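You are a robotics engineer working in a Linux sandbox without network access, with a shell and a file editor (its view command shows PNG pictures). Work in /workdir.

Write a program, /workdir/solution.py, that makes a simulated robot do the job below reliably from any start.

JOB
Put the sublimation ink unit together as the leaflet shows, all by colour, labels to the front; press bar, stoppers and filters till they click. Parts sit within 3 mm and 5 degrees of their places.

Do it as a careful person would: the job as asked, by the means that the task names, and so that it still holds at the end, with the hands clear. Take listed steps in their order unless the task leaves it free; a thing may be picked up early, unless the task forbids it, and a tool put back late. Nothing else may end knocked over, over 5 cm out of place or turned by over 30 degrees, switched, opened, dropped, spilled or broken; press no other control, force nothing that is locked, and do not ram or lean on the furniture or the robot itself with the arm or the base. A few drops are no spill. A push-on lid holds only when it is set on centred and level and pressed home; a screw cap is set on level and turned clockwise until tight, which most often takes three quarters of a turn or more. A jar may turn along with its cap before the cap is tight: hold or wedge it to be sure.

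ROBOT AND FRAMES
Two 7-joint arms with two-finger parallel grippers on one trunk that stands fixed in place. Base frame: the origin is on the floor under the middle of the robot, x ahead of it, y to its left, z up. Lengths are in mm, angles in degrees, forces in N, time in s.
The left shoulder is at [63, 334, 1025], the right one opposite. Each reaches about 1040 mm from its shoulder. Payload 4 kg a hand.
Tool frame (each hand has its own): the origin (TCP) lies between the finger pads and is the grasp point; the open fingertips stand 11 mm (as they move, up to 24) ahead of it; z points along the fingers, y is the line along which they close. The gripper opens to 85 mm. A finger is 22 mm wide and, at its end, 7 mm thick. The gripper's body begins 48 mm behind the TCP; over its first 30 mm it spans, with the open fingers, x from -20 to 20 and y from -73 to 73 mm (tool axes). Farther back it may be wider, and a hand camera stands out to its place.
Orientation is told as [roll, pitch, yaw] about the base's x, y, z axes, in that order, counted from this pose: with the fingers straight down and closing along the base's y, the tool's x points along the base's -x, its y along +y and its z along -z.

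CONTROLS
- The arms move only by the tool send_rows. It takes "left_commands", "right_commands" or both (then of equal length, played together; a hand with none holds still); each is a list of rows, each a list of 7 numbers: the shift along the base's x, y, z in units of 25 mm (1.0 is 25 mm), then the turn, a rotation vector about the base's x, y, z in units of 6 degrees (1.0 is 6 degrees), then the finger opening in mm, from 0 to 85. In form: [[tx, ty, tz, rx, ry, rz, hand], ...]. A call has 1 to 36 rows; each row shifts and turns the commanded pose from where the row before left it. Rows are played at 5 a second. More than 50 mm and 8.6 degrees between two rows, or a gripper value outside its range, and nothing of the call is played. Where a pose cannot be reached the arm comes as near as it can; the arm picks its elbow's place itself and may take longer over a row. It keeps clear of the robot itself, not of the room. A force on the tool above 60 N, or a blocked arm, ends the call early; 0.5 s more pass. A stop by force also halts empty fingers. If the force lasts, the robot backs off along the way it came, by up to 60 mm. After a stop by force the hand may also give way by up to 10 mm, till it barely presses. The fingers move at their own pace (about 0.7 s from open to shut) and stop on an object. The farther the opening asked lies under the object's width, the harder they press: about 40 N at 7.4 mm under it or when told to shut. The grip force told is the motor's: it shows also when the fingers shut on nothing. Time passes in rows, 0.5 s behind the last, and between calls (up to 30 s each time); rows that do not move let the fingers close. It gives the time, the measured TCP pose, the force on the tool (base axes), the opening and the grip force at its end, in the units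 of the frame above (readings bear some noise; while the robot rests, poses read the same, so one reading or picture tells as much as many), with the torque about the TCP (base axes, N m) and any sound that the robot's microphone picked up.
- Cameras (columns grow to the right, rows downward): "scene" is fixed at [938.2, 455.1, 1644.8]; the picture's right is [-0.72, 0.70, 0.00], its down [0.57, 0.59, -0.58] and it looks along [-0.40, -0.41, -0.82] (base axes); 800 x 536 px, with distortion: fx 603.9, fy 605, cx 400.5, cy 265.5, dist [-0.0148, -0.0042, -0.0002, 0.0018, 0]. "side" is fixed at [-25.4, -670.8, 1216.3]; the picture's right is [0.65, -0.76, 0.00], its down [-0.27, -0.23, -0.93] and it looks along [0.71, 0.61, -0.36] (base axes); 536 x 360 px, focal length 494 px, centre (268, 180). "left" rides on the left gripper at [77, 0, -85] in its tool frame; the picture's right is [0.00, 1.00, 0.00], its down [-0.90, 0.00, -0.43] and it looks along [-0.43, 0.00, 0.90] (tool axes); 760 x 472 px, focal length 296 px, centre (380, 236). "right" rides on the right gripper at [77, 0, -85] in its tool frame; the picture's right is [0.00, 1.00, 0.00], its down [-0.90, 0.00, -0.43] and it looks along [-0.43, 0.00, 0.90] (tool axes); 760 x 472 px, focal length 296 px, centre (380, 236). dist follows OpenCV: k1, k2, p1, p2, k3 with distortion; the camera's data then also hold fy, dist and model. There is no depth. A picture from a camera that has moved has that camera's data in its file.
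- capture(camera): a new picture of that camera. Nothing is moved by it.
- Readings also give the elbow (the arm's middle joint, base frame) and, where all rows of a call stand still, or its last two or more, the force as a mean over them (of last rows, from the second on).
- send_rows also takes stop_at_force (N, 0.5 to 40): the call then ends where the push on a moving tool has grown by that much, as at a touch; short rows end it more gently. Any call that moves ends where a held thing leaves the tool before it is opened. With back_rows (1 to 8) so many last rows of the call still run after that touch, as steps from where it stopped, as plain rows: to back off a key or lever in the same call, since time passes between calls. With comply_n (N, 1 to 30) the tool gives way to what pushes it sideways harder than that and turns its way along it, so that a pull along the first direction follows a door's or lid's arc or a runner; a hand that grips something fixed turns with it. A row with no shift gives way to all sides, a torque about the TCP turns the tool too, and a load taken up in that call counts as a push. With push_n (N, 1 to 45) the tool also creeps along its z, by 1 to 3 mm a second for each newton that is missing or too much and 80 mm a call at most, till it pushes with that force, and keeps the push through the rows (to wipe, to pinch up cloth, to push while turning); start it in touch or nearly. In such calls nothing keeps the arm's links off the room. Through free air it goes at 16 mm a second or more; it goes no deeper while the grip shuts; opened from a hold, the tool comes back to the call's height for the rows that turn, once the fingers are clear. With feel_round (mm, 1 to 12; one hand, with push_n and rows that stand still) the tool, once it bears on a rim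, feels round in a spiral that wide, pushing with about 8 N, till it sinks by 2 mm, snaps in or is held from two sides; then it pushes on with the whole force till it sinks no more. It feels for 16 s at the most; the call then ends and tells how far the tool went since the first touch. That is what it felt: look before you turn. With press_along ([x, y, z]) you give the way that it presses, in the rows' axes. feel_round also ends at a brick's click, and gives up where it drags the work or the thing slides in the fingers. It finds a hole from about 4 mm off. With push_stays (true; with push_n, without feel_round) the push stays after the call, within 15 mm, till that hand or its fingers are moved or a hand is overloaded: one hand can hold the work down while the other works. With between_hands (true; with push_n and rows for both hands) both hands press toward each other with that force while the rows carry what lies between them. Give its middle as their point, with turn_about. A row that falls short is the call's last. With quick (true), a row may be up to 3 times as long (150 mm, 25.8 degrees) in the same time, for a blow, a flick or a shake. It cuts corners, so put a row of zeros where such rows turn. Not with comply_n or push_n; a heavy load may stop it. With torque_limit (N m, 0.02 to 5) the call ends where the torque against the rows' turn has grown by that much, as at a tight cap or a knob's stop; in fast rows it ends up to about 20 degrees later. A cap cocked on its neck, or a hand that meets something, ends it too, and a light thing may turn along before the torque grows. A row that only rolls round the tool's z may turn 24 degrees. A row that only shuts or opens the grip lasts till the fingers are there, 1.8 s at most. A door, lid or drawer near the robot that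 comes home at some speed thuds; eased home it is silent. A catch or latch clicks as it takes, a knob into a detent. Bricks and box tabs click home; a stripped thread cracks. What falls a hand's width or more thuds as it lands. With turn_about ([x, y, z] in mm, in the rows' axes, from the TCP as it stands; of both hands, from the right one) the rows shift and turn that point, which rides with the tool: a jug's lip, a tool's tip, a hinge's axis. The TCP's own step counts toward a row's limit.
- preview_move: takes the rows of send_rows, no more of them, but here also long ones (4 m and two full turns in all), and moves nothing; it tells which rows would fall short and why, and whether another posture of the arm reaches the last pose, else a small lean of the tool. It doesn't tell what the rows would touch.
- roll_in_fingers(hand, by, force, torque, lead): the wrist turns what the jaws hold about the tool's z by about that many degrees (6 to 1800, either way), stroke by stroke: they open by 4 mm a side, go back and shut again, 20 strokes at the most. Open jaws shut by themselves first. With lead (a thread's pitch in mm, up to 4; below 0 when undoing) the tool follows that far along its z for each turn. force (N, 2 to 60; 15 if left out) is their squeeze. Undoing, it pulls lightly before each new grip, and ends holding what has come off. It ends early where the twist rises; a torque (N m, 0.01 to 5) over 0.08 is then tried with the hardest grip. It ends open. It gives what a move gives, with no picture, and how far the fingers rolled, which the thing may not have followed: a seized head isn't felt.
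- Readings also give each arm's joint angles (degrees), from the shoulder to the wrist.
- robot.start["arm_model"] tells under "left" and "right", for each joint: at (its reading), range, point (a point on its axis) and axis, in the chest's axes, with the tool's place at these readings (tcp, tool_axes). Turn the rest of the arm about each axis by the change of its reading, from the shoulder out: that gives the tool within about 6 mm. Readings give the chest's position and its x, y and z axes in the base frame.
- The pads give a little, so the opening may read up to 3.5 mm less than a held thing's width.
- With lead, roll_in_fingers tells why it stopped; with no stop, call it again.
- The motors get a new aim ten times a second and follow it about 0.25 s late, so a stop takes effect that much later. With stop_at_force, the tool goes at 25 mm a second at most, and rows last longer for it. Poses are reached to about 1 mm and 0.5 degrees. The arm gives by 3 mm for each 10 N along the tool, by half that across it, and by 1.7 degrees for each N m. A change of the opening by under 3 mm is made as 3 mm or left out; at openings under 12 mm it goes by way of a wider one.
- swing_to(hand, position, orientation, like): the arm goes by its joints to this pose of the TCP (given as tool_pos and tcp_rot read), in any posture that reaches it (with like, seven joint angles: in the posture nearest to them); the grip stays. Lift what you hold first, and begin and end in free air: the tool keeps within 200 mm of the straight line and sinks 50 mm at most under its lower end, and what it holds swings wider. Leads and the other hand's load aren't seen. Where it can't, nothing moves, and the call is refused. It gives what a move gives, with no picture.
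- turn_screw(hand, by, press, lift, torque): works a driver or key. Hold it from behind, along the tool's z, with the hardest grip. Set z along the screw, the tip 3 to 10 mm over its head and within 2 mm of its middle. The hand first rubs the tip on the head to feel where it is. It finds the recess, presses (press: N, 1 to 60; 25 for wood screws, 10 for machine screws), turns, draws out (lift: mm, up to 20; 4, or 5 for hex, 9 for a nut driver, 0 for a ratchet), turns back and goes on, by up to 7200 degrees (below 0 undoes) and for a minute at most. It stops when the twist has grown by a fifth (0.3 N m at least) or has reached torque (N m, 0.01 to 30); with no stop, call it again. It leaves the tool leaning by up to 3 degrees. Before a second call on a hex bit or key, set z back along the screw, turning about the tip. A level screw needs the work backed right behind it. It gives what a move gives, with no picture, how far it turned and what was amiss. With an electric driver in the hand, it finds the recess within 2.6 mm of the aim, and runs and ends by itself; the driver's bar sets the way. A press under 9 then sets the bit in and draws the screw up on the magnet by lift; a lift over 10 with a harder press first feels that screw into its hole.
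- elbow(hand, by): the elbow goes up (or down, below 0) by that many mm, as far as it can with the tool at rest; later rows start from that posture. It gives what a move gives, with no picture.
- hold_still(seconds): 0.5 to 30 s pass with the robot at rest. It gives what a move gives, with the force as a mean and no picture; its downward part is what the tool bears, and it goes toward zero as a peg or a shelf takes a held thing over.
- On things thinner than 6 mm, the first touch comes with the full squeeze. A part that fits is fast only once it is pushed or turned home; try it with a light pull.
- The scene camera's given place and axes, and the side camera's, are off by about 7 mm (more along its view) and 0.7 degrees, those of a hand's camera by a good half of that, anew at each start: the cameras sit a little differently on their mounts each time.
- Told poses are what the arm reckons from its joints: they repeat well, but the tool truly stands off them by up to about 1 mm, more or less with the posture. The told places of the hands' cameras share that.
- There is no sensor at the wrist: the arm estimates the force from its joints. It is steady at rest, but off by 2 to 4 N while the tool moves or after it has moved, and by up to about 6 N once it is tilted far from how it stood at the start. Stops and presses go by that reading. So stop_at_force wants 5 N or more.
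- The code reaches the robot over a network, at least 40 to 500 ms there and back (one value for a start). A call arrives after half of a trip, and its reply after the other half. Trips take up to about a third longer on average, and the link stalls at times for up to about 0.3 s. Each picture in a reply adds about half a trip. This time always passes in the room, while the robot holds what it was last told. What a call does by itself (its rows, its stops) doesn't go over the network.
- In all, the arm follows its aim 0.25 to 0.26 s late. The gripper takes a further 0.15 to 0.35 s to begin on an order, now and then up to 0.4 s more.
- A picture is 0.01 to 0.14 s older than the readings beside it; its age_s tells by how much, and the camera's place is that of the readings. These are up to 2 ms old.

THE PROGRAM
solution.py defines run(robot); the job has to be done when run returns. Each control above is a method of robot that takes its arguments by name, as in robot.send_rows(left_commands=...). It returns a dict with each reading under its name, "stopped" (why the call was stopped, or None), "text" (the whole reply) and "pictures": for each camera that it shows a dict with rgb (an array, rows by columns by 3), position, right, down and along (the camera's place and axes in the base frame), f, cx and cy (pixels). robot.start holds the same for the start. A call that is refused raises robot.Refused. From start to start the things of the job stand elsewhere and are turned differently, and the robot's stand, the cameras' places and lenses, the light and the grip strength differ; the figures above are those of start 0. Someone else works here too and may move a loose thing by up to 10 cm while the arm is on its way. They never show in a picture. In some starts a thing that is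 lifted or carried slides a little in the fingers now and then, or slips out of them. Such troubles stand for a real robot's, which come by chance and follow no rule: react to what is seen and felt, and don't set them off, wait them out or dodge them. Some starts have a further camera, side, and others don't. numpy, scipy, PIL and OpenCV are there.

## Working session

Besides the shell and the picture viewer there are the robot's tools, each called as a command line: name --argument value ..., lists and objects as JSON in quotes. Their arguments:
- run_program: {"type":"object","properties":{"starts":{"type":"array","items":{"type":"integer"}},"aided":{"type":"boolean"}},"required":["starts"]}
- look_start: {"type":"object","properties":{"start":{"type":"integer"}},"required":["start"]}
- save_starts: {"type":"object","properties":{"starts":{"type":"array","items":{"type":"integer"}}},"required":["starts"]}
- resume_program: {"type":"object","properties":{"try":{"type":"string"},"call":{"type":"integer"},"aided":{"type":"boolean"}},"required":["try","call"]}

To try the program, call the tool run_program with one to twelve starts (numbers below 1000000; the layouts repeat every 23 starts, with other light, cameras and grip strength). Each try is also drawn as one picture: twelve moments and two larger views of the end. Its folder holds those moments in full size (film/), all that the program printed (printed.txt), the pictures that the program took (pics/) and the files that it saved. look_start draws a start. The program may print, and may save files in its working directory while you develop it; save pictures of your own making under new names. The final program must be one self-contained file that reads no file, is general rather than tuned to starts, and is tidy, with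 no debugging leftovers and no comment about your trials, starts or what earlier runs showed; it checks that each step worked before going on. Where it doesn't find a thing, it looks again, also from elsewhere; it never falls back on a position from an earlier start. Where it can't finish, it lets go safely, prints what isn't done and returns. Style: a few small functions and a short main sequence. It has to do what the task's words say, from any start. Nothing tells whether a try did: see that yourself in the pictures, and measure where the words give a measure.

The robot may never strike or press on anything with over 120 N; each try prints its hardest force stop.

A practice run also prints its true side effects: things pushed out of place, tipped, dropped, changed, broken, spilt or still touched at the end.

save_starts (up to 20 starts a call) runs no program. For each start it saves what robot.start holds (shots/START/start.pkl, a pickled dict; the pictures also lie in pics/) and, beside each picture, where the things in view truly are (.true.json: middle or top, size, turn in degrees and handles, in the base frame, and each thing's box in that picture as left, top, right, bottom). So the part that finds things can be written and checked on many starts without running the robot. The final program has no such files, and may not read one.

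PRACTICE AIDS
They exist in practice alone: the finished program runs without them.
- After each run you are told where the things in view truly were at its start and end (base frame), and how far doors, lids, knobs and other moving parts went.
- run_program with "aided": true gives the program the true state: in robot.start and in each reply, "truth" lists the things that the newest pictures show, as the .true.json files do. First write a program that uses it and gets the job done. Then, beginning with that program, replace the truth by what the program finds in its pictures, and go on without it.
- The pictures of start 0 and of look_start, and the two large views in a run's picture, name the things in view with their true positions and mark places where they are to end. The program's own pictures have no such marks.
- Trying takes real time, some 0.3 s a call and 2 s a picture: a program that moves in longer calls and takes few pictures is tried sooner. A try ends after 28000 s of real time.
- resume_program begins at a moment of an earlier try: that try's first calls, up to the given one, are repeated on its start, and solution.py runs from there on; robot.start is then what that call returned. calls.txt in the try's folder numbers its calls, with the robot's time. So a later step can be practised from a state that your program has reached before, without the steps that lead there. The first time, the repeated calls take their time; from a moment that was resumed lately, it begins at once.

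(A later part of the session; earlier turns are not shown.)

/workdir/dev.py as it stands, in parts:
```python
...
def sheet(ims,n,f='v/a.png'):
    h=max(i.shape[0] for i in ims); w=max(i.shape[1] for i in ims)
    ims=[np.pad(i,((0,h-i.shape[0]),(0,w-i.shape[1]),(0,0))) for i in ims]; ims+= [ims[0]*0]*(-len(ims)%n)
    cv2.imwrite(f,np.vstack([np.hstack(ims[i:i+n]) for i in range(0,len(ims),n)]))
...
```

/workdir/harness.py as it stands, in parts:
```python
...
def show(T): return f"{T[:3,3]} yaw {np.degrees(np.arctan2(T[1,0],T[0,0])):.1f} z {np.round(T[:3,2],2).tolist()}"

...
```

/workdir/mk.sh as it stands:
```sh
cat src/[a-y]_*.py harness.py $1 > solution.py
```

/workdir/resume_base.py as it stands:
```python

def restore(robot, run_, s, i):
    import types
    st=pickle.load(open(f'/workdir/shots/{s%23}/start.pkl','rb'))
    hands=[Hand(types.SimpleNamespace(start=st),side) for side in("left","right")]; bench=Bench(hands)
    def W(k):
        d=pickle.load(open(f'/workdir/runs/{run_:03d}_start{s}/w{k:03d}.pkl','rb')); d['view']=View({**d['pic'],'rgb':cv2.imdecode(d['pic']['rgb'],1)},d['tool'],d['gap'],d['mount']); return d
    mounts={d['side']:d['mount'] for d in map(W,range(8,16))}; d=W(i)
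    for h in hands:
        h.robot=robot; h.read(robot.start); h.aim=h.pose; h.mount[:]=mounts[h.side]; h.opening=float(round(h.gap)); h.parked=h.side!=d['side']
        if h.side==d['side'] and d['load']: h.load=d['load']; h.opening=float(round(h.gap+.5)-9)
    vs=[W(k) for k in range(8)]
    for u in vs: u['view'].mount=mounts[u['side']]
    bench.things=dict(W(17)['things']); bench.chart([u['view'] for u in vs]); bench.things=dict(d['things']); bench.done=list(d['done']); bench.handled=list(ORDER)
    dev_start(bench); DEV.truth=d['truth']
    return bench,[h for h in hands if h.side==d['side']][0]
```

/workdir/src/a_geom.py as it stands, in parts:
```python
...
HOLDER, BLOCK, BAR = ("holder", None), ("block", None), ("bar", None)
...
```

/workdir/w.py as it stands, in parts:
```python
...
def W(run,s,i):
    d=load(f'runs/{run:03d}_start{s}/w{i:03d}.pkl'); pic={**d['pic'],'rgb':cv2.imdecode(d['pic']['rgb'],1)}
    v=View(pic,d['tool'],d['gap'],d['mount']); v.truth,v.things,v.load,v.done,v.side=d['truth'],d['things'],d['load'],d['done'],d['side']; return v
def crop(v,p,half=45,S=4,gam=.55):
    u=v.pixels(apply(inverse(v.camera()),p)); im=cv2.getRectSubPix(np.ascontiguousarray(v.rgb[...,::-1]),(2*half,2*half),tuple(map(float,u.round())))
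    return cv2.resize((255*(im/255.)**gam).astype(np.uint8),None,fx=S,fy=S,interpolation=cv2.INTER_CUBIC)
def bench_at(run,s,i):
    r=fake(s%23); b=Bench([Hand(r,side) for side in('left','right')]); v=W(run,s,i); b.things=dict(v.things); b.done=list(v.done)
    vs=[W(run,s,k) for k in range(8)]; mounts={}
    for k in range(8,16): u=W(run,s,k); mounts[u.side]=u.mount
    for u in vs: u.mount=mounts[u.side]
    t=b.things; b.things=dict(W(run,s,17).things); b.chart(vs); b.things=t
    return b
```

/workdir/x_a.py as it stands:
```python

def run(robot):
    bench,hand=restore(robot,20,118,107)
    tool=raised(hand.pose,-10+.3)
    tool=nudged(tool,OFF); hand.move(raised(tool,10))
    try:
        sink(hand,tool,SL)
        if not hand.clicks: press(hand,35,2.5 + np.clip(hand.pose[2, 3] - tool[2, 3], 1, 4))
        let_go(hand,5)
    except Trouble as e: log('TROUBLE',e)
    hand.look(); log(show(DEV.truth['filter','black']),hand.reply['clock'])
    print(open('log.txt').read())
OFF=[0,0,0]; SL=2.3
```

```bash
cd /workdir && cat src/b_fit.py src/c_find.py; cat w.py lg.sh
```

```text
# ---------------------------------------------------------------- measuring in pictures

GLARE = .3  # pixels by which bright areas may seem to spread into dark ones
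HUES = {"cyan": (-158, 22, .16), "magenta": (-34, 24, .16), "yellow": (52, 15, .18), "orange": (12, 22, .13),
        "wood": (35, 30, .07)}  # hue, its spread, and the tint that is too pale to count


class View:
    """One picture of a hand camera."""

    def __init__(self, picture, tool, gap, mount):
        self.rgb = picture["rgb"]
        self.smooth = cv2.GaussianBlur(self.rgb.astype(np.float32), (0, 0), .6)
        self.paints = {}
        self.focal = picture["f"]
        self.centre = np.array([picture["cx"], picture["cy"]]) - .5
        self.told = np.eye(4)
        self.told[:3] = np.array([picture[key] for key in ("right", "down", "along", "position")]).T
        self.tool, self.gap, self.mount = tool, gap, mount

    def camera(self, mount=None):
        mount = self.mount if mount is None else mount
        return self.told @ frame(mount[:3], mount[3:])

    def blockers(self, others):
        """The gripper and these (shape, pose), in the camera's frame."""
        back = inverse(self.camera())
        return [(shape, back @ pose) for shape, pose in [(gripper(self.gap), self.tool), *others]]

    def pixels(self, points):
        """Pixels of points given in the camera's frame."""
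        return points[..., :2] / np.maximum(points[..., 2:], 1) * self.focal + self.centre

    def edges(self):
        edges = grain(self.smooth, .5)
        return np.dstack([edges.real, edges.imag])

    def paint(self, name):
        """How well each pixel passes for a paint, from 0 to 255."""
        if name not in self.paints:
            red, green, blue = cv2.split(self.smooth)
            bright = np.maximum(np.maximum(red, green), blue)
            tint = (red - (green + blue) / 2 + .866j * (green - blue)) / (bright + 20)
            grey, light = np.clip(1.7 - abs(tint) * 5, 0, 1), np.clip(bright / 70 - .7, 0, 1)
            if name in HUES:
                hue, spread, pale = HUES[name]
                off = (np.angle(tint, deg=True) - hue + 180) % 360 - 180
                likeness = np.clip(abs(tint) / pale - 1, 0, 1) * np.exp(-(off / spread) ** 2)
            elif name == "white":
                likeness = grey * light
            elif name == "black":
                likeness = np.clip(2.2 - abs(tint) * 6, 0, 1) * np.clip((215 - bright) / 150, 0, 1)
            else:
                busy = cv2.GaussianBlur(np.hypot(*cv2.split(cv2.GaussianBlur(self.edges, (0, 0), 1.2))), (0, 0), 1.5)
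                busy = np.clip(busy * 3.3 - .45, 0, 1)
                likeness = grey * busy * np.clip((260 - bright) / 110, 0, 1) if name == "glossy" else .2 + .8 * grey * (1 - busy) * (1 - light / 2)
            self.paints[name] = np.uint8(likeness * 255)
        return self.paints[name]

    def flattened(self, image, grid, height):
        """An image of this view laid on a level grid at a height."""
        (x, y), cell = grid[0, 0], grid[1, 0, 0] - grid[0, 0, 0]
        plane = inverse(self.camera())[:3] @ [[0, cell, x], [cell, 0, y], [0, 0, height], [0, 0, 1]]
        plane[:2] = plane[:2] * self.focal + np.outer(self.centre, plane[2])
        return cv2.warpPerspective(image, plane, grid.shape[1::-1], flags=cv2.WARP_INVERSE_MAP | cv2.INTER_LINEAR)

    def shows(self, pixels, border):
        return ((pixels > border) & (pixels < np.array(self.rgb.shape[1::-1]) - 1 - border)).all(-1)


def sample(image, pixels):
    return cv2.remap(image, pixels.astype(np.float32), None, cv2.INTER_LINEAR, borderMode=cv2.BORDER_REPLICATE)


def edges_near(view, pixels, normals, reach):
    """For each outline point: the way along its normal to the nearest clear edge, that edge's
    contrast, and whether it rises or falls in brightness."""
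    steps = np.arange(-reach - 1, reach + 1.1, .5)
    line = pixels[:, None] + steps[:, None] * normals[:, None]
    along = normals[:, None, ::-1] * [1, -1]
    profile = sum(sample(view.smooth, line + along * side) for side in (-1, 0, 1)) / 3
    change = profile[:, 2:] - profile[:, :-2]
    slope = np.linalg.norm(change, axis=2) / np.sqrt(3)
    before, here, after = slope[:, :-2], slope[:, 1:-1], slope[:, 2:]
    peak = (here >= before) & (here > after)
    contrast = peak * here * 8 / np.sqrt(profile[:, 2:-2].mean(2) + 8)
    best = np.arange(len(pixels)), (np.sqrt(contrast) * np.exp(-(steps[2:-2] / reach) ** 2)).argmax(1)
    bend = np.minimum(before[best] - 2 * here[best] + after[best], -1e-6)
    offset = steps[2:-2][best[1]] + .25 * (before[best] - after[best]) / bend * peak[best]
    return offset, contrast[best], np.tanh(change[:, 1:-1][best].mean(1) / 15)


def in_sight(view, shape, pose, blockers, step):
    """The outline points of a shape that a view shows, their pixels, and the outline's normals there.
    The pose, and those of the (shape, pose) that may hide it, are in the camera's frame."""
    points, tangents = outline(shape, inverse(pose)[:3, 3], step)
    seen = apply(pose, points)
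    pixels = view.pixels(seen)
    along = view.pixels(apply(pose, points + tangents * .1)) - pixels
    length = np.linalg.norm(along, axis=1)
    keep = view.shows(pixels, 4) & (length * seen[:, 2] > .025 * view.focal)
    for other, at in blockers:
        back = inverse(at)
        keep[keep] = ~hidden(other, apply(back, seen[keep] * .99), back[:3, 3], .5)
    return points[keep], pixels[keep], (along[keep] / length[keep, None])[:, ::-1] * [1, -1]


def fit(sights, sigma, reaches=(6, 4, 3, 2, 2), step=2.5):
    """Unknowns (prior spread sigma, zero if fixed) that lay outlines on the pictures' edges.
    A sight is (view, shape, place, blockers), where place(unknowns) is the shape's pose in the camera's frame."""
    sigma = np.array(sigma, float)
    free = np.diag(sigma)[sigma > 0]
    state = np.zeros(len(free))
    for reach in reaches:
        rows = []
        for view, shape, place, blockers in sights:
            points, pixels, normals = in_sight(view, shape, place(state @ free), blockers, step)
            if len(points):
                moved = [view.pixels(apply(place(state @ free + .01 * way), points)) - pixels for way in free]
                rows.append(np.c_[(*edges_near(view, pixels, normals, reach), 100 * (moved * normals).sum(2).T)])
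        if not rows:
            break
        rows = np.vstack(rows)
        offset, strength, slopes = rows[:, 0], rows[:, 1], np.c_[rows[:, 3:], rows[:, 2] * GLARE]
        trust, change = strength ** 2 / (strength ** 2 + 36), np.zeros(len(free) + 1)
        for _ in range(5):
            weighted = slopes.T * trust / (1 + ((offset - slopes @ change) / (.25 * reach)) ** 2)
            change = np.linalg.solve(weighted @ slopes + np.eye(len(change)), weighted @ offset - [*state, 0])
        state += change[:-1]
    return state @ free


def measure(shape, pose, views, sigma, others=(), about=None, **options):
    """The pose refined in these views, by shifts and turns along the axes of the frame about.
    Others are the (shape, pose) that may stand in the way."""
    about = frame(middle(shape, pose)) if about is None else about
    inner = inverse(about) @ pose

    def sight(view):
        outer = inverse(view.camera()) @ about
        return view, shape, lambda change: outer @ frame(change[:3], change[3:]) @ inner, view.blockers(others)

    change = fit([sight(view) for view in views], sigma, **options)
    return about @ frame(change[:3], change[3:]) @ inner


def agreement(view, shape, poses, others, blur):
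    """For each of these poses, all near the first: how well the view's edges suit the shape's outline, up to 1."""
    poses = inverse(view.camera()) @ poses
    points, _, normals = in_sight(view, shape, poses[0], view.blockers(others), 1 + np.ptp(shape[:, 1:4] + shape[:, 4:]) / 60)
    if not len(points):
        return np.zeros(len(poses))
    edges = sample(cv2.GaussianBlur(view.edges, (0, 0), blur), view.pixels(placed(poses, points)))
    return (edges @ [1, 1j] @ (normals @ [1, -1j]) ** 2).real / (len(points) + 5)


def locate(shape, pose, view, sigma, others, about=None):
    """Like measure, in one view, for a thing that may be a few sigma off. Also gives the agreement."""
    about = frame(middle(shape, pose)) if about is None else about
    draws = RANDOM.normal(0, np.linspace(0, 2, 3000)[:, None], (3000, 6)) * np.sign(sigma)
    moves = np.tile(np.eye(4), (len(draws), 1, 1))
    moves[:, :3, 3], moves[:, :3, :3] = (draws * sigma)[:, :3], Rotation.from_rotvec((draws * sigma)[:, 3:], degrees=True).as_matrix()
    poses = about @ moves @ inverse(about) @ pose
    best = poses[(agreement(view, shape, poses, others, 1.5) * np.exp(-(draws ** 2).sum(1) / 40)).argmax()]
    pose = measure(shape, best, [view], sigma, others, about, reaches=(4, 3, 2, 2), step=1.5)
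    return pose, agreement(view, shape, pose[None], others, .5)[0]


def finger_marks(gap):
    """The rubber of the finger pads and the light strip beside it, in the tool frame."""
    tip, half = fingertip(gap), gap / 2
    return np.array([part for side in (-1, 1) for part in (
        box(-11, 11, side * half, side * (half + 1.3), tip - 37.5, tip),
        box(10.95, 11, side * (half + 1.45), side * (half + 6.6), tip - 37.5, tip - 2.9))])


def grain(image, faint):
    """Clear edges as unit complex numbers at twice the angle of their normals; nil where it is plain."""
    shades = np.log(image + 12)
    across, down = cv2.Sobel(shades, -1, 1, 0), cv2.Sobel(shades, -1, 0, 1)
    xx, xy, yy = (cv2.transform(product, np.ones((1, 3))) for product in (across * across, across * down, down * down))
    return (xx - yy + 2j * xy) / (xx + yy + faint ** 2)


def camera_mount(views):
    """How the camera sits on its hand, from the fingers in its pictures."""
    shifts, score = np.mgrid[-8:8.1, -8:8.1, -14:14.1].reshape(3, -1).T, 0
    for view in views:
        pose = inverse(view.told) @ view.tool
        points, tangents = outline(finger_marks(view.gap), inverse(pose)[:3, 3], 2.5)
        along = (view.pixels(apply(pose, points + tangents)) - view.pixels(apply(pose, points))) @ [1, 1j]
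        edges = sample(cv2.GaussianBlur(view.edges, (0, 0), .8), view.pixels(apply(pose, points) - shifts[:, None]))
        score -= (edges @ [1, 1j] @ (along.conj() / along)).real
    guess = np.r_[shifts[score.argmax()], 0, 0, 0]
    sights = [(view, finger_marks(view.gap),
               lambda change, view=view: inverse(view.camera(guess + change)) @ view.tool, []) for view in views]
    return guess + fit(sights, [2, 2, 2, .1, .1, .1], (2, 2, 2), step=1)


# ---------------------------------------------------------------- finding things

CELL = 2
GRID = np.mgrid[400:900:CELL, -500:640:CELL].transpose(1, 2, 0)


def spots(xs, ys, zs):
    return np.array(list(itertools.product(xs, ys, zs)), float)


def corners(shape, grow=0):
    return shape[:, None, 1:4] + (shape[:, None, 4:] + grow) * spots(*[(-1, 1)] * 3)


def ring(radius, y, z):
    return np.array([[radius, y, z], [-radius, y, z], [0, y + radius, z], [0, y - radius, z]])


# Places on each kind of thing that show its paint from any side; None stands for its ink colour.
SPOTS = {
    "holder": {"magenta": spots([127], [-12], [40]), "cyan": spots([114], [-12], [40]),
               "yellow": spots([140], [-12], [40]), "white": spots([-83, 0, 83], [-28, 28], [RIM])},
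    "block": {"wood": spots([0, -74, -42, 42, 74], [0, -30, 30], [12])},
    "tank": {"white": np.r_[spots([-11, 11], [0, 20], [80]), ring(4, PORT_Y, PORT_TOP)], None: ring(5, -PORT_Y, PORT_TOP)},
    "fallen tank": {"white": np.r_[spots([0], [-12, 12], [68]), spots([0], [PORT_Y], [84])],
                    None: np.r_[spots([0], [-15, 15], [50]), spots([-2, 0, 2], [-PORT_Y], [85])]},
    "bar": {"orange": np.r_[spots([-4, 4], [0], [18, 30]), spots([-85, -45, 45, 85], [0], [4])]},
    "stopper": {None: np.r_[spots([0], [0], [13, 4]), ring(5, 0, 17)]},
    "filter": {"white": np.r_[ring(7, 0, 15), spots([0], [0], [4, 9])], None: spots([0], [0], [25, 28])},
}

# How each kind may rest: the turn from upright, the height of its origin, and the paint all round it.
RESTS = {
    "holder": [(Z * 0, 0, None)], "block": [(Z * 0, 0, "bare")], "bar": [(Z * 0, 0, None), (X * 99, 8.8, None)],
    "tank": [(Z * 0, 0, None), (Y * 90, 17, None), (Y * -90, 17, None), (X * 90, 25, None), (X * -90, 25, None)],
    "stopper": [(Y * 90, 7, "bare"), (Z * 0, 12 - STEM, "wood")],
    "filter": [(Y * 90, 8.5, "bare"), (Y * 62, 2.1, "bare"), (Z * 0, 12 - STEM, "wood")],
}


def unhidden(view, solids, level=0):
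    """The weight of each pixel: nil on the fingers and on solids that rise over this level, else the greater the nearer the table."""
    rows, columns = np.indices(view.rgb.shape[:2], np.float32) - np.float32(view.centre[::-1, None, None])
    mask = (300 / (view.told[2, 3] - TABLE)) ** 4 / (1 + (rows ** 2 + columns ** 2) / view.focal ** 2) ** 2
    mask = np.pad(np.float32(mask[5:-5, 5:-5]), 5)
    for shape, pose in [(gripper(view.gap), view.tool), *solids]:
        for points in apply(pose, corners(shape, 1)):
            seen = apply(inverse(view.camera()), points)
            if seen[:, 2].min() > 5 and points[:, 2].max() > TABLE + level + 7 and shape is not SHAPES["block"]:
                cv2.fillConvexPoly(mask, cv2.convexHull(view.pixels(seen).round().astype(np.int32)), 0)
    return mask


def colouring(name, pose):
    """The paints to be expected of a thing at this pose, each with its places."""
    ground = next((paint for _, height, paint in RESTS[name[0]] if abs(pose[2, 3] - TABLE - height) < .1), None)
    ink = "glossy" if name == ("stopper", "black") and ground == "bare" else name[1]
    kind = "fallen tank" if name in TANKS and pose[2, 2] < .5 else name[0]
    paints = [(paint or ink, apply(pose, places)) for paint, places in SPOTS[kind].items()]
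    if ground:
        reach = np.abs(SHAPES[name[0]][:, 4:6]).max(0) + 9
        around = apply(pose, spots([-reach[0], reach[0]], [-reach[1], reach[1]], [0, 25]))
        paints.append((ground, np.c_[around[:, :2], np.full(8, pose[2, 3] + (STEM if ground == "wood" else 0))]))
    return paints


def traces(kind, pose, eye, step):
    """Lines (points, directions) that an eye in the thing's frame sees: the outline, and on a lying
    stopper the streaks of light along its stem, which tell its two ends apart."""
    lines = [outline(SHAPES[kind], eye, step)]
    if kind == "stopper" and pose[2, 2] < .5:
        angles = np.arctan2(eye[1], eye[0]) + np.radians([-44, -22, 0, 22, 44])
        streaks = np.array([[3.8 * np.cos(angle), 3.8 * np.sin(angle), z] for angle in angles for z in (2, 3.2, 4.4, 5.5)])
        lines.append((streaks, 0 * streaks + Z))
    return lines


def traced(outline_mark, streak_mark=1):
    return outline_mark * np.clip(.5 + 2 * streak_mark, 0, 1)


def rating(name, pose, views, masks):
    """How well colours and edges in these views suit the named thing at this pose, from 0 to 1."""
    paints, marks, weights = colouring(name, pose), 0, .02
    for view, mask in zip(views, masks):
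        back, seen = inverse(view.camera()), []
        for paint, places in paints:
            pixels = view.pixels(apply(back, places))[None]
            seen.append((sample(view.paint(paint), pixels) / 255, pixels))
        for points, tangents in traces(name[0], pose, inverse(back @ pose)[:3, 3], 2):
            pixels, ahead = (view.pixels(apply(back @ pose, points + tangents * way))[None] for way in (0, .1))
            along = (ahead - pixels) @ [1, 1j]
            seen.append((-(sample(view.edges, pixels) @ [1, 1j] * along.conj() / (along + 1e-9)).real, pixels))
        marks += np.array([(mark * sample(mask, pixels)).mean() for mark, pixels in seen])
        weights += np.array([sample(mask, pixels).mean() for _, pixels in seen])
    colours, lines = np.split(marks / weights, [len(paints)])
    if DEBUG: print(np.round(marks/weights,2).tolist(),end='')  #D
    scale = 1.3 if paints[0][0] == "glossy" else .7 if paints[-1][0] == "wood" else 1  # by how well it stands out there
    return scale * traced(*lines) * np.prod(colours + .01 / weights[:len(paints)]) ** (1 / len(paints))


def agreed(views, masks, grid, height, paint=None):
    """A paint, or else the edges, on a level grid, as far as the views agree on it there."""
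    total, weights = 0, .05
    for view, mask in zip(views, masks):
        weight = view.flattened(mask, grid, height)
        flat = view.flattened(view.paint(paint) if paint else view.smooth, grid, height)
        flat = flat / np.float32(255) if paint else grain(flat, .4 * np.ptp(grid[:2, 0, 0]))
        total, weights = total + flat * weight, weights + weight
    return total / weights


def guesses(name, views, masks, grid, level):
    """Poses on the table, or on a level over it, at which the views agree on the thing's colours and outline, best first."""
    layer = functools.cache(lambda height, paint: agreed(views, masks, grid, height, paint).ravel())

    def layers(points, paint):
        return [(layer(round(z / 2 / cell) * 2 * cell, paint), round(x / cell) * grid.shape[1] + round(y / cell))
                for x, y, z in points]

    def following(cells, points, tangents):
        along = np.complex64(tangents @ [1j, 1])
        edges = sum(flat.take(cells + shift, mode="clip") * way.conj() ** 2 for way, (flat, shift) in zip(along, layers(points, None)))
        return -edges.real / sum(abs(along) ** 2)

    shape, cell, found = SHAPES[name[0]], grid[1, 0, 0] - grid[0, 0, 0], []
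    size = np.linalg.norm(shape[:, 1:4] + shape[:, 4:], axis=1).max()
    for turn, height, _ in RESTS[name[0]][:1 if level else None]:
        rest = frame(Z * (TABLE + level + height), turn)
        lines = traces(name[0], rest, rest[2, :3] * 1000, 1.5 + size / 20)
        for yaw in np.arange(0, 360 if turn.any() or name[0] not in PLUGS else 1, min(15, 350 / size)):
            pose = frame(turn=Z * yaw) @ rest
            paints = [layers(places, paint) for paint, places in colouring(name, pose)]
            cells, scores = np.flatnonzero(paints[0][0][0] > .15) - paints[0][0][1], 1
            for places in paints:
                scores = scores * np.mean([flat.take(cells + shift, mode="clip") for flat, shift in places], 0) ** (1 / len(paints))
                cells, scores = cells[scores > .35], scores[scores > .35]
            scores *= traced(*(following(cells, apply(pose, points), tangents @ pose[:2, :3].T) for points, tangents in lines))
            found += [(scores[i], nudged(pose, [*grid.reshape(-1, 2)[cells[i] % (grid.size // 2)], 0])) for i in np.argsort(-scores)[:4]]
    return sorted(found, key=lambda guess: -guess[0])


def possible(kind, pose, others):
    """Whether a thing can be there: a plug stands upright only in a hole of its size, and nothing lies within another thing."""
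    if kind in PLUGS and pose[2, 2] > .9:
        return all(min(distance(pose, hole) for hole in holes(kind, at)) < 6 for shape, at in others if shape is SHAPES["block"])
    return all(outside(shape, apply(inverse(at) @ pose, SHAPES[kind][:, 1:4])).min() > 3 for shape, at in others if shape is not TUBES)


def holes(kind, block):
    return [block @ frame([x, BORE_Y[kind], 12 - STEM]) for x in POCKET_X.values()]


def find(name, views, others, grid=GRID, level=0):
    """Likely poses of a thing in these views, each with its rating, best first."""
    masks = [unhidden(view, others, level) for view in views]
    tried, found = [], []
    for score, guess in guesses(name, views, masks, grid, level):
        if len(tried) > 5 or tried and score < .5 * tried[0][0]:
            break
        fresh = all(distance(guess, pose) > 8 or np.linalg.norm(turn_between(guess, pose)) > 25 for _, pose in tried)
        if fresh and possible(name[0], guess, others):
            tried.append((score, guess))
            near = sorted(views, key=lambda view: distance(view.told, guess))[:4]
            pose = measure(SHAPES[name[0]], guess, near, (3, 3, 0, 0, 0, 10), others, reaches=(4, 3, 2, 2))
            found.append((rating(name, pose, views, masks), pose))
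            if DEBUG: print('   ',name,show(guess),'%.2f rating %.2f'%(score,found[-1][0]))  #D
    return sorted(found, key=lambda result: -result[0])


def adjust(views, things):
    """Refine the camera's mount in one hand's views, together with the places of these (shape, pose)."""
    mount = views[0].mount.copy()

    def moving(view, pose, index):
        return lambda change: inverse(view.camera(mount + change[:6])) @ nudged(pose, [*change[index:index + 2], 0], Z * change[index + 2])

    sights = [(view, shape, moving(view, pose, 6 + 3 * index), view.blockers([]))
              for view in views for index, (shape, pose) in enumerate(things)]
    sights += [(view, finger_marks(view.gap), lambda change, view=view: inverse(view.camera(mount + change[:6])) @ view.tool, [])
               for view in views]
    change = fit(sights, [1, 1, 1, .4, .4, .4] + [2, 2, 1] * len(things), (4, 3, 2, 2), step=4)
    views[0].mount += change[:6]


from dev import *
import dev
def W(run,s,i):
    d=load(f'runs/{run:03d}_start{s}/w{i:03d}.pkl'); pic={**d['pic'],'rgb':cv2.imdecode(d['pic']['rgb'],1)}
    v=View(pic,d['tool'],d['gap'],d['mount']); v.truth,v.things,v.load,v.done,v.side=d['truth'],d['things'],d['load'],d['done'],d['side']; return v
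def crop(v,p,half=45,S=4,gam=.55):
    u=v.pixels(apply(inverse(v.camera()),p)); im=cv2.getRectSubPix(np.ascontiguousarray(v.rgb[...,::-1]),(2*half,2*half),tuple(map(float,u.round())))
    return cv2.resize((255*(im/255.)**gam).astype(np.uint8),None,fx=S,fy=S,interpolation=cv2.INTER_CUBIC)
def bench_at(run,s,i):
    r=fake(s%23); b=Bench([Hand(r,side) for side in('left','right')]); v=W(run,s,i); b.things=dict(v.things); b.done=list(v.done)
    vs=[W(run,s,k) for k in range(8)]; mounts={}
    for k in range(8,16): u=W(run,s,k); mounts[u.side]=u.mount
    for u in vs: u.mount=mounts[u.side]
    t=b.things; b.things=dict(W(run,s,17).things); b.chart(vs); b.things=t
    return b
# compact log: lg.sh RUN START [from-pattern]
awk '/press z/{n++; last=$0; next} {if(n){print last " (x" n ")"; n=0} print}' runs/$1_start$2/log.txt | grep -v -E "spot|aim error|detour" | sed -E 's/ +/ /g; s/\[ /[/g; s/ \]/]/g' | cut -c1-${W:-150}
```

```bash
cd /workdir && sed -i 's/^OFF=.*/OFF=[0,0,0]; SL=-5/' x_a.py && sh mk.sh "resume_base.py x_a.py" && tail -3 solution.py && ls runs | tail -5
```

```text
    hand.look(); log(show(DEV.truth['filter','black']),hand.reply['clock'])
    print(open('log.txt').read())
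OFF=[0,0,0]; SL=-5
020_start123
020_start127
020_start131
020_start133
021_start118
```

resume_program --try "020_start118" --call 764 --aided true

```text
start 118: the program ran to its end; ended at 1342 s after 4 calls; force stops 0; side effects: ink filter magenta on the floor; ink filter black is still touched; picture: runs/022_start118/film.png
truly, at the start (base frame, mm): ink tank holder middle [783.0, 89.0, 808.0], turned 91.0 degrees; cyan ink tank middle [584.0, 73.0, 804.0], turned 52.0 degrees; magenta ink tank middle [605.0, 437.0, 804.0], turned 119.0 degrees; yellow ink tank middle [698.0, 245.0, 804.0], turned -76.0 degrees; black ink tank middle [806.0, 339.0, 804.0], turned 24.0 degrees; retaining bar middle [568.0, 251.0, 766.0], turned -89.0 degrees; cyan fill stopper middle [724.0, -78.0, 767.0], turned -75.0 degrees; magenta fill stopper middle [645.0, 222.0, 767.0], turned 76.0 degrees; yellow fill stopper middle [691.0, 177.0, 767.0], turned -19.0 degrees; black fill stopper middle [670.0, 131.0, 767.0], turned -91.0 degrees; cyan air filter middle [562.0, -56.0, 768.0], turned 172.0 degrees; magenta air filter middle [704.0, -6.0, 768.0], turned 161.0 degrees; yellow air filter middle [697.0, 80.0, 768.0], turned -111.0 degrees; black air filter middle [627.0, 168.0, 768.0], turned -167.0 degrees; plug block middle [630.0, -55.0, 766.0], turned -90.0 degrees
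truly, at the end (base frame, mm): ink tank holder middle [784.0, 89.0, 809.0], turned 91.0 degrees; cyan ink tank middle [787.0, -6.0, 812.0], turned 91.0 degrees; magenta ink tank middle [787.0, 36.0, 812.0], turned 91.0 degrees; yellow ink tank middle [786.0, 78.0, 812.0], turned 90.0 degrees; black ink tank middle [786.0, 121.0, 812.0], turned 91.0 degrees; retaining bar middle [787.0, 57.0, 867.0], turned 91.0 degrees; cyan fill stopper middle [804.0, -5.0, 859.0], turned -169.0 degrees; magenta fill stopper middle [804.0, 36.0, 859.0], turned 163.0 degrees; yellow fill stopper middle [803.0, 78.0, 859.0], turned 89.0 degrees; black fill stopper middle [803.0, 122.0, 859.0], turned -148.0 degrees; cyan air filter middle [772.0, -6.0, 864.0], turned -179.0 degrees; yellow air filter middle [771.0, 77.0, 865.0], turned -179.0 degrees; black air filter middle [772.0, 122.0, 866.0], turned 179.0 degrees; wave transfer middle [915.0, 145.0, 760.0], its own corners [[870.0, 199.0, 760.0], [861.0, 100.0, 760.0], [960.0, 91.0, 760.0], [969.0, 190.0, 760.0]], 100% lying open; lint roller middle [873.0, -90.0, 786.0], turned -86.0 degrees; plug block middle [631.0, -55.0, 766.0], turned -90.0 degrees
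   sunk to -1.1 [ 2.8 -2.1 -0.1]
   felt to -1.0 [7.5 1.9] None None
TROUBLE it did not go in
[771.2 122.  851. ] yaw 179.0 z [0.05, -0.0, 1.0] 1341.4
```

```bash
cd /workdir && cat runs/022_start118/moves.txt | cut -c1-400; tail -5 runs/022_start118/calls.txt | cut -c1-400; cat runs/021_start118/log.txt; cat runs/021_start118/moves.txt | cut -c1-250
```

```text
w0 l t 1322.8 p [748.2 119.9 883.8] aim-p [-0.2  0.1  0. ] F [ 3.3 -1.3  0.1] gap 16.3 ff 26.0 q [30, 67, 1, 104, -30, -83, 3] 
w0 l t 1323.9 p [748.7 120.2 872.7] aim-p [-0.7 -0.2  0.1] F [ 2.8 -2.1 -0.1] gap 16.3 ff 26.0 q [30, 69, 2, 104, -30, -84, 3] 
w0 l t 1341.4 p [755.5 121.9 872.8] aim-p [-7.5 -1.9  0. ] F [-5.8 -4.7  7.7] gap 16.3 ff 25.1 q [30, 69, 3, 103, -28, -84, 1] {'the left tool went since the first touch': [5.7, 1.8, 0.7]}
764 1321.2 s send_rows
765 1322.8 s send_rows
766 1323.9 s send_rows
767 1341.4 s send_rows
768 1341.7 s capture
   sunk to -1.1 [ 3.2 -2.4  1.1]
   press z -0.4 aim -2.4 [ 2.6 -2.2  3.5] None drift 0.7
   press z -0.5 aim -4.9 [ 2.4 -2.2  5.7] None drift 1.5
   press z -0.7 aim -7.4 [ 2.  -1.8  7.6] None drift 1.5
   press z -0.8 aim -9.9 [ 3.2 -2.2  9.1] None drift 1.5
   press z -1.0 aim -12.4 [ 2.1 -2.1 12.5] None drift 1.7
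   press z -2.0 aim -14.9 [ 0.6 -1.9 14.8] snap drift 1.6
[768. 120. 848.] yaw 180.0 z [0.0, 0.0, 1.0] 1335.6
w0 l t 1322.8 p [748.2 119.9 883.8] aim-p [-0.2  0.1  0. ] F [ 3.5 -1.5  0. ] gap 16.3 ff 26.0 q [30, 67, 1, 104, -30, -83, 3] 
w0 l t 1324.0 p [748.6 120.2 872.7] aim-p [-0.6 -0.2  0.1] F [ 3.2 -2.4  1.1] gap 16.3 ff 26.0 q [30, 69, 2, 104, -30, -84, 3] 
w0 l t 1325.1 p [749.3 120.1 872.3] aim-p [-1.3 -0.1 -2. ] F [ 2.6 -2.2  3.5] gap 16.3 ff 25.8 q [30, 69, 2, 103, -30, -84, 3] 
w0 l t 1326.2 p [750.1 120.1 872.2] aim-p [-2.1 -0.1 -4.4] F [ 2.4 -2.2  5.7] gap 16.3 ff 25.9 q [30, 69, 2, 103, -30, -84, 3] 
w0 l t 1327.3 p [750.1 119.9 872. ] aim-p [-2.1  0.1 -6.7] F [ 2.  -1.8  7.6] gap 16.3 ff 25.4 q [30, 69, 2, 103, -30, -84, 3] 
w0 l t 1328.5 p [750.  119.8 871.9] aim-p [-2.   0.2 -9.1] F [ 3.2 -2.2  9.1] gap 16.3 ff 25.2 q [30, 70, 2, 103, -30, -85, 2] 
w0 l t 1329.6 p [750.2 119.7 871.7] aim-p [ -2.2   0.3 -11.4] F [ 2.1 -2.1 12.5] gap 16.3 ff 25.3 q [30, 70, 2, 103, -30, -85, 2] 
w0 l t 1330.7 p [750.2 120.  870.7] aim-p [ -2.2   0.  -12.9] F [ 0.6 -1.9 14.8] gap 16.3 ff 26.0 q [30, 70, 2, 102, -30, -85, 2] {'heard': 'snap'}
w0 l t 1331.6 p [750.2 120.1 870.8] aim-p [ 0.  -0.1 -0.1] F [ 3.  -2.5  1.4] gap 16.3 ff 25.9 q [30, 70, 2, 103, -30, -85, 2] 
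w0 l t 1332.7 p [750.2 120.1 870.8] aim-p [0. 0. 0.] F [ 2.9 -2.4  0.6] gap 16.3 ff 25.8 q [30, 70, 2, 103, -30, -85, 2] 
w0 l t 1334.2 p [750.2 120.1 870.7] aim-p [0.  0.  0.1] F [ 2.9 -2.5 -0.1] gap 21.1 ff 0.1 q [30, 70, 2, 103, -30, -85, 2] 
w0 l t 1335.6 p [749.9 120.  920.4] aim-p [0.3 0.1 0.4] F [ 4.7 -1.6 -0.7] gap 21.1 ff 0.2 q [30, 63, 2, 106, -30, -82, 4] 
```

```bash
cd /workdir && sed -i 's/^OFF=.*/OFF=[-3,0,0]; SL=2.3/' x_a.py && sh mk.sh "resume_base.py x_a.py"
```

```text
(no output)
```

resume_program --try "020_start118" --call 764

```text
start 118: the program ran to its end; ended at 1343 s after 14 calls; force stops 0; side effects: ink filter magenta on the floor; picture: runs/023_start118/film.png
truly, at the start (base frame, mm): ink tank holder middle [783.0, 89.0, 808.0], turned 91.0 degrees; cyan ink tank middle [584.0, 73.0, 804.0], turned 52.0 degrees; magenta ink tank middle [605.0, 437.0, 804.0], turned 119.0 degrees; yellow ink tank middle [698.0, 245.0, 804.0], turned -76.0 degrees; black ink tank middle [806.0, 339.0, 804.0], turned 24.0 degrees; retaining bar middle [568.0, 251.0, 766.0], turned -89.0 degrees; cyan fill stopper middle [724.0, -78.0, 767.0], turned -75.0 degrees; magenta fill stopper middle [645.0, 222.0, 767.0], turned 76.0 degrees; yellow fill stopper middle [691.0, 177.0, 767.0], turned -19.0 degrees; black fill stopper middle [670.0, 131.0, 767.0], turned -91.0 degrees; cyan air filter middle [562.0, -56.0, 768.0], turned 172.0 degrees; magenta air filter middle [704.0, -6.0, 768.0], turned 161.0 degrees; yellow air filter middle [697.0, 80.0, 768.0], turned -111.0 degrees; black air filter middle [627.0, 168.0, 768.0], turned -167.0 degrees; plug block middle [630.0, -55.0, 766.0], turned -90.0 degrees
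truly, at the end (base frame, mm): ink tank holder middle [783.0, 89.0, 808.0], turned 91.0 degrees; cyan ink tank middle [786.0, -6.0, 811.0], turned 91.0 degrees; magenta ink tank middle [786.0, 36.0, 811.0], turned 91.0 degrees; yellow ink tank middle [785.0, 78.0, 811.0], turned 90.0 degrees; black ink tank middle [785.0, 119.0, 811.0], turned 91.0 degrees; retaining bar middle [785.0, 57.0, 866.0], turned 91.0 degrees; cyan fill stopper middle [802.0, -6.0, 858.0], turned -169.0 degrees; magenta fill stopper middle [802.0, 36.0, 858.0], turned 163.0 degrees; yellow fill stopper middle [801.0, 78.0, 858.0], turned 89.0 degrees; black fill stopper middle [801.0, 120.0, 858.0], turned -148.0 degrees; cyan air filter middle [770.0, -6.0, 863.0], turned -179.0 degrees; yellow air filter middle [769.0, 77.0, 864.0], turned -179.0 degrees; black air filter middle [769.0, 119.0, 863.0], turned 180.0 degrees; wave transfer middle [915.0, 145.0, 760.0], its own corners [[870.0, 199.0, 760.0], [861.0, 100.0, 760.0], [960.0, 91.0, 760.0], [969.0, 190.0, 760.0]], 100% lying open; lint roller middle [873.0, -90.0, 786.0], turned -86.0 degrees; plug block middle [631.0, -55.0, 766.0], turned -90.0 degrees
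   sunk to 4.0 [ 0.9 -0.9  6.3]
   felt to -2.1 [ 5.5 -2. ] stopped in row 2 (left hand): it sank and bears again, or is held from two sides; the commanded pose is now the measured one None
   press z -0.2 aim -2.5 [ 2.5 -1.9  3.4] None drift 0.1
   press z -0.3 aim -5.0 [ 1.5 -1.5  5.7] None drift 0.3
   press z -0.5 aim -7.5 [ 0.  -1.1  8.6] None drift 0.3
   press z -0.4 aim -10.0 [-0.9 -0.6 10.7] None drift 0.2
   press z -0.6 aim -12.5 [-1.3 -0.5 12.5] None drift 0.7
   press z -1.5 aim -15.0 [-0.8 -0.6 15. ] snap drift 0.9
[766.7 121.  863. ] yaw -180.0 z [0.02, 0.0, 1.0] 1342.2
```

```bash
cd /workdir && sed -i 's/^OFF=.*/OFF=[4,-1.5,0]; SL=2.3/' x_a.py && sh mk.sh "resume_base.py x_a.py"
```

```text
(no output)
```

resume_program --try "020_start118" --call 764

```text
start 118: the program ran to its end; ended at 1334 s after 7 calls; force stops 0; side effects: ink filter magenta on the floor; picture: runs/024_start118/film.png
truly, at the start (base frame, mm): ink tank holder middle [783.0, 89.0, 808.0], turned 91.0 degrees; cyan ink tank middle [584.0, 73.0, 804.0], turned 52.0 degrees; magenta ink tank middle [605.0, 437.0, 804.0], turned 119.0 degrees; yellow ink tank middle [698.0, 245.0, 804.0], turned -76.0 degrees; black ink tank middle [806.0, 339.0, 804.0], turned 24.0 degrees; retaining bar middle [568.0, 251.0, 766.0], turned -89.0 degrees; cyan fill stopper middle [724.0, -78.0, 767.0], turned -75.0 degrees; magenta fill stopper middle [645.0, 222.0, 767.0], turned 76.0 degrees; yellow fill stopper middle [691.0, 177.0, 767.0], turned -19.0 degrees; black fill stopper middle [670.0, 131.0, 767.0], turned -91.0 degrees; cyan air filter middle [562.0, -56.0, 768.0], turned 172.0 degrees; magenta air filter middle [704.0, -6.0, 768.0], turned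 161.0 degrees; yellow air filter middle [697.0, 80.0, 768.0], turned -111.0 degrees; black air filter middle [627.0, 168.0, 768.0], turned -167.0 degrees; plug block middle [630.0, -55.0, 766.0], turned -90.0 degrees
truly, at the end (base frame, mm): ink tank holder middle [783.0, 89.0, 808.0], turned 91.0 degrees; cyan ink tank middle [786.0, -6.0, 811.0], turned 91.0 degrees; magenta ink tank middle [786.0, 36.0, 811.0], turned 91.0 degrees; yellow ink tank middle [785.0, 78.0, 811.0], turned 90.0 degrees; black ink tank middle [784.0, 120.0, 811.0], turned 91.0 degrees; retaining bar middle [785.0, 57.0, 866.0], turned 91.0 degrees; cyan fill stopper middle [802.0, -6.0, 858.0], turned -169.0 degrees; magenta fill stopper middle [802.0, 36.0, 858.0], turned 163.0 degrees; yellow fill stopper middle [801.0, 78.0, 858.0], turned 89.0 degrees; black fill stopper middle [800.0, 120.0, 858.0], turned -148.0 degrees; cyan air filter middle [770.0, -6.0, 863.0], turned -179.0 degrees; yellow air filter middle [769.0, 77.0, 864.0], turned -179.0 degrees; black air filter middle [768.0, 120.0, 863.0], turned 179.0 degrees; wave transfer middle [915.0, 145.0, 760.0], its own corners [[870.0, 199.0, 760.0], [861.0, 100.0, 760.0], [960.0, 91.0, 760.0], [969.0, 190.0, 760.0]], 100% lying open; lint roller middle [873.0, -90.0, 786.0], turned -86.0 degrees; plug block middle [631.0, -55.0, 766.0], turned -90.0 degrees
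   sunk to 4.0 [ 1.2 -0.5  6.2]
   felt to -2.9 [-1.3  1.7] stopped in row 2 (left hand): it sank and bears again, or is held from two sides; the commanded pose is now the measured one snap
[766.7 121.  863. ] yaw -180.0 z [0.02, 0.0, 1.0] 1333.3
```

```bash
cd /workdir && sh mk.sh && W=140 sh lg.sh 020 116 | tail -40; cat dev.py; ls runs/020_start116 | tail -8
```

```text
 w82 hold magenta filter | 0.43 err [0.3 -1. -0.5] 0.5 moved [0.1 -0.7 -1.2] 0.4
 w82 sighting magenta tank | 0.69 err [-0.1 -0.8 -1.3] 0.5 moved [1.2 0. -1.3] 0.8
 w83 hold magenta filter | 0.34 err [-0.2 -1.6 -1.] 2.6 moved [-0.5 0.2 0.2] 2.0
 w83 sighting magenta tank | 0.65 err [0.7 -0.4 -2.1] 0.6 moved [0.8 0.5 -2.1] 0.1
 sunk to 7.5 [-2.6 -0.3 0.6]
 sunk to 7.9 [-2.3 0.5 0.5]
 felt to 1.7 [-0.7 0.1] stopped in row 2 (left hand): it sank and bears again, or is held from two sides; the commanded pose is now the meas
 w86 inspect yellow filter | 0.45 err [-0.8 0.4 0.5] 0.2
yellow filter plan left cost 11.2 17 12 lean 27 tilt 63>27 [620.8 -145.1 767.5] t 1138
 w87 sighting yellow filter | 0.56 err [0. 0.2 0.1] 0.5 moved [0.8 -0.2 -0.4] 0.3
TROUBLE yellow filter it slipped out of the fingers
 w90 inspect yellow filter
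 w93 inspect yellow filter | 0.06 err [7.1 -18.4 1.1] 112.7 | 0.04 (22 108) | 0.00 (262 57)
 w96 inspect yellow filter
 w99 inspect yellow filter | 0.11 err [-129.7 -259.6 41.] 118.1 | 0.07 (303 97) | 0.06 (315 77)
 w102 inspect yellow filter | 0.05 err [-188.1 -133. 87.5] 13.6 | 0.03 (246 166) | 0.03 (260 16)
TROUBLE yellow filter the yellow filter was not found
 w121 inspect yellow filter | 0.31 err [-1.3 -1. 0.5] 89.8 | 0.10 (5 101)
yellow filter plan left cost 35.6 17 6 lean 100 tilt 14>10 [587.5 143. 768.5] t 1499
 w122 sighting yellow filter | 0.50 err [-1. -0.8 -0.5] 89.7 moved [0.3 0.2 -1.] 0.0
yellow filter plan right cost 11.0 17 12 lean 27 tilt 63>27 [619.5 -18.9 767.5] t 1544
 w123 sighting yellow filter | 0.60 err [-1.7 0.9 0.3] 89.7 moved [-0.7 0.9 -0.2] 0.3
 w124 hold yellow filter | 0.52 err [-2.5 1.7 -1.1] 1.8 moved [-2. -0.8 -1.2] 0.8
 w124 sighting block | 0.94 err [-2. -0.4 -0.2] 0.3 moved [-0.2 -1.3 -0.2] 0.0
 w125 hold yellow filter | 0.48 err [-1.7 0.7 -1.1] 0.5 moved [0.2 -0.2 -0.2] 0.7
 w125 sighting block | 0.93 err [-1.9 -0.6 -0.4] 0.3 moved [0.1 -0.2 -0.4] 0.0
 sunk to -0.7 [0.7 1.3 -0.5]
yellow filter plan right cost 4.5 17 12 lean 20 tilt 20>20 final t 1608
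 w126 sighting yellow filter | 0.69 err [-0.8 1. -0.7] 0.0 moved [0.8 0.4 -0.7] 0.0
TROUBLE yellow filter it slipped out of the fingers
 w129 inspect yellow filter | 0.33 err [-1.5 0.3 0.1] 106.0
TROUBLE yellow filter no way to take it to its place was found
 w148 inspect yellow filter | 0.32 err [-1.4 0.4 0.1] 106.5
TROUBLE yellow filter no way to take it to its place was found
 w151 inspect yellow filter | 0.34 err [-1.4 0.4 0.1] 106.6
TROUBLE yellow filter no way to take it to its place was found
 w170 inspect yellow filter | 0.33 err [-1.4 0.3 0.1] 106.4
TROUBLE yellow filter no way to take it to its place was found
 w173 inspect yellow filter | 0.32 err [-1.6 0.3 0.1] 106.6
TROUBLE yellow filter no way to take it to its place was found
import pickle,glob,sys,time
exec(''.join(open(f).read() for f in sorted(glob.glob('/workdir/src/[a-y]_*.py'))))
np.set_printoptions(suppress=True,linewidth=170,precision=2)
def load(f): return pickle.load(open(f,'rb'))
def oldview(f,m):
    d=load(f); T=np.eye(4); T[:3,:3]=d['R']; T[:3,3]=d['p']; v=View(d['pic'],T,d['gap'],m); v.truth=d['truth']; return v
def draw(view,items,S=3,crop=True,gam=.7,size=None,step=1.5):
    im=cv2.resize((255*(view.rgb[...,::-1]/255.)**gam).astype(np.uint8),None,fx=S,fy=S,interpolation=cv2.INTER_CUBIC); A=[]
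    for shape,pose in items:
        P=inverse(view.camera())@pose; pts,_=outline(shape,inverse(P)[:3,3],step); uv=(view.pixels(apply(P,pts))+.5)*S-.5; A.append(uv)
        for u in uv:
            if abs(u).max()<1e4: cv2.circle(im,(int(u[0]*16),int(u[1]*16)),10,(0,255,0),-1,cv2.LINE_AA,4)
    if size:
        c=(A[0].min(0)+A[0].max(0))/2; return cv2.getRectSubPix(im,size,(float(round(c[0])),float(round(c[1]))))
    return im
def sheet(ims,n,f='v/a.png'):
    h=max(i.shape[0] for i in ims); w=max(i.shape[1] for i in ims)
    ims=[np.pad(i,((0,h-i.shape[0]),(0,w-i.shape[1]),(0,0))) for i in ims]; ims+= [ims[0]*0]*(-len(ims)%n)
    cv2.imwrite(f,np.vstack([np.hstack(ims[i:i+n]) for i in range(0,len(ims),n)]))
def yawof(T): return np.degrees(np.arctan2(T[1,0],T[0,0]))
def lying(c,yaw,L):
    d=np.array([np.cos(np.radians(yaw)),np.sin(np.radians(yaw)),0]); return frame(np.array(c)+d*L/2,Z*yaw)@frame(turn=-90*Y)
exec(open('/workdir/harness.py').read())
import json,types
def start_truth(s):
    T={}
    for f in glob.glob(f'/workdir/shots/{s}/pics/*.true.json'):
        for t in json.load(open(f))['things']:
            n,p=true_pose(t); T[n]=p
    return T
def fake(s): return types.SimpleNamespace(start=load(f'/workdir/shots/{s}/start.pkl'))
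def survey(s,true_mount=True):
    import os
    D=load(sorted(glob.glob(f'/workdir/runs/*_start{s}/survey.pkl'))[0]); V=[]; T={}
    for d in D:
        v=View(d['pic'],d['tool'],d['gap'],np.zeros(6)); v.side=d['side']; V.append(v); T.update(truths(d))
    f=f'/workdir/v/mount{s}.pkl'
    if not os.path.exists(f):
        M={}
        for side in('left','right'):
            sights=[(v,SHAPES[n[0]],lambda c,v=v,n=n: inverse(v.camera(c))@T[n],[(gripper(v.gap),inverse(v.camera())@v.tool)]) for v in V if v.side==side for n in T if n[0] in('holder','block','tank')]
            M[side]=fit(sights,[4,4,4,.5,.5,.5],(10,8,5,3,2,2),4),0
        pickle.dump(M,open(f,'wb'))
    M=load(f)
    for v in V:
        v.true_mount,v.share=M[v.side]
        if true_mount: v.mount=v.true_mount
    return V,T
w166.pkl
w167.pkl
w168.pkl
w169.pkl
w170.pkl
w171.pkl
w172.pkl
w173.pkl
```

```bash
cd /workdir && export OMP_NUM_THREADS=1 OPENBLAS_NUM_THREADS=1 && cat > k38.py <<'E'
from w import *
b=bench_at(20,116,130); n=('filter','yellow')
print(show(b.things[n]), show(b.things[BLOCK]), show(b.things[HOLDER]))
ims=[crop(W(20,116,i),b.things[n][:3,3],half=110,S=2) for i in (127,128,129)]
sheet(ims,3)
E
python k38.py; grep -n "^w12[67] " runs/020_start116/moves.txt | cut -c1-220
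```

```text
[651.3   7.7 762.1] yaw -120.6 z [-0.45, -0.76, 0.47] [599.1 -83.6 760. ] yaw -89.3 z [0.0, 0.0, 1.0] [688.8  70.1 760. ] yaw -90.0 z [0.0, 0.0, 1.0]
676:w126 r t 1601.6 p [623.8 -33.3 809.4] aim-p [-0.1 -0.1 -0. ] F [-0.4  1.6 -0.6] gap 16.5 ff 29.4 q [14, 56, -3, 68, -30, 57, -78] 
677:w126 r t 1603.0 p [623.5 -33.2 798.7] aim-p [ 0.2 -0.2 -0.3] F [ 0.7  1.3 -0.5] gap 16.5 ff 29.0 q [14, 57, -3, 68, -30, 56, -77] 
678:w126 r t 1604.2 p [623.6 -33.2 798.9] aim-p [-0.1  0.  -0.2] F [ 0.4  1.3 -0.7] gap 16.5 ff 28.7 q [14, 57, -3, 68, -30, 56, -77] 
679:w126 r t 1606.0 p [623.6 -33.3 798.9] aim-p [-0.1  0.1 -0.2] F [ 0.2  1.3 -0.6] gap 28.4 ff 0.0 q [14, 57, -3, 68, -30, 56, -77] 
680:w126 r t 1607.5 p [623.  -33.3 848.6] aim-p [0.5 0.1 0.1] F [-0.6  0.2 -1.6] gap 28.4 ff 0.1 q [14, 53, -2, 67, -29, 61, -80] 
681:w126 r t 1613.0 p [623.1 -33.2 938.8] aim-p [ 0.4  0.  -0.1] F [-0.7  0.  -1.1] gap 28.4 ff 0.1 q [15, 47, -1, 60, -28, 72, -86] 
682:w126 r t 1618.0 p [620.9 -26.2 940.5] aim-p [ 0.  -0.  -0.1] F [-0.4  0.6 -1. ] gap 28.4 ff 0.1 q [17, 45, -2, 63, -22, 67, -10] 
683:w126 r t 1623.0 p [618.5 -18.7 943.5] aim-p [ 0.4 -0.1  0.9] F [-0.4 -0.7 -1.6] gap 28.4 ff 0.0 q [20, 42, -1, 67, -18, 62, 67] 
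684:w126 r t 1624.8 p [619.4 -20.3 854.9] aim-p [ 0.   0.2 -0.7] F [-1.   0.6  0.1] gap 28.4 ff 0.1 q [19, 48, -3, 73, -19, 50, 71] 
685:w127 r t 1626.8 p [620.7 -19.4 834.6] aim-p [-0.5 -0.3 -1. ] F [ 0.   1.5 -1.7] gap 28.4 ff 0.0 q [19, 50, -4, 74, -20, 48, 72] 
686:w127 r t 1629.0 p [619.7 -19.4 803.6] aim-p [ 0.5 -0.3 -0. ] F [-0.7  2.1  0. ] gap 28.4 ff 0.1 q [18, 52, -5, 75, -20, 44, 73] 
687:w127 r t 1630.9 p [620.2 -19.7 803.5] aim-p [0.  0.  0.1] F [-1.   1.8  0. ] gap 16.5 ff 25.2 q [18, 52, -5, 75, -20, 44, 73] 
688:w127 r t 1632.5 p [620.3 -19.6 854.1] aim-p [-0.1 -0.1 -0.5] F [-0.2  0.8 -2.9] gap 16.5 ff 25.3 q [18, 48, -4, 73, -18, 50, 71] 
689:w127 r t 1634.4 p [619.9 -19.7 954.7] aim-p [0. 0. 0.] F [-2.1  1.2 -0.6] gap 8.4 ff 0.0 q [20, 42, -2, 65, -18, 64, 66] {'stopped': 'stopped in row 5 (right hand): the held thing left the tool; the commanded pose is
690:w127 r t 1635.5 p [620.  -19.8 954.3] aim-p [-0.1  0.1  0.4] F [-2.4  1.8 -0.9] gap 8.4 ff 0.2 q [20, 42, -2, 65, -18, 64, 66] 
691:w127 r t 1637.5 p [620.  -19.8 954.3] aim-p [-0.1  0.1  0.4] F [-2.   1.7 -0.7] gap 14.3 ff 0.0 q [20, 42, -2, 65, -18, 64, 66] 
692:w127 r t 1638.7 p [620.  -19.8 954.3] aim-p [-0.1  0.1  0.4] F [-2.1  1.7 -0.8] gap 14.3 ff 0.0 q [20, 42, -2, 65, -18, 64, 66] 
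693:w127 r t 1640.9 p [620.  -19.8 954.3] aim-p [-0.1  0.1  0.4] F [-2.   1.8 -0.7] gap 85.3 ff 0.0 q [20, 42, -2, 65, -18, 64, 66] 
694:w127 r t 1647.3 p [ 592.8 -137.6  926.2] aim-p [-0.4  0.  -0.2] F [-2.8 -1.2 -1. ] gap 85.3 ff 0.2 q [26, 28, 1, 99, 18, 33, -38] 
695:w127 r t 1648.9 p [ 592.5 -138.6  856. ] aim-p [ 0.4 -0.3  0. ] F [-1.7 -0.5 -0.7] gap 85.3 ff 0.1 q [28, 34, 5, 104, 21, 21, -43] 
```

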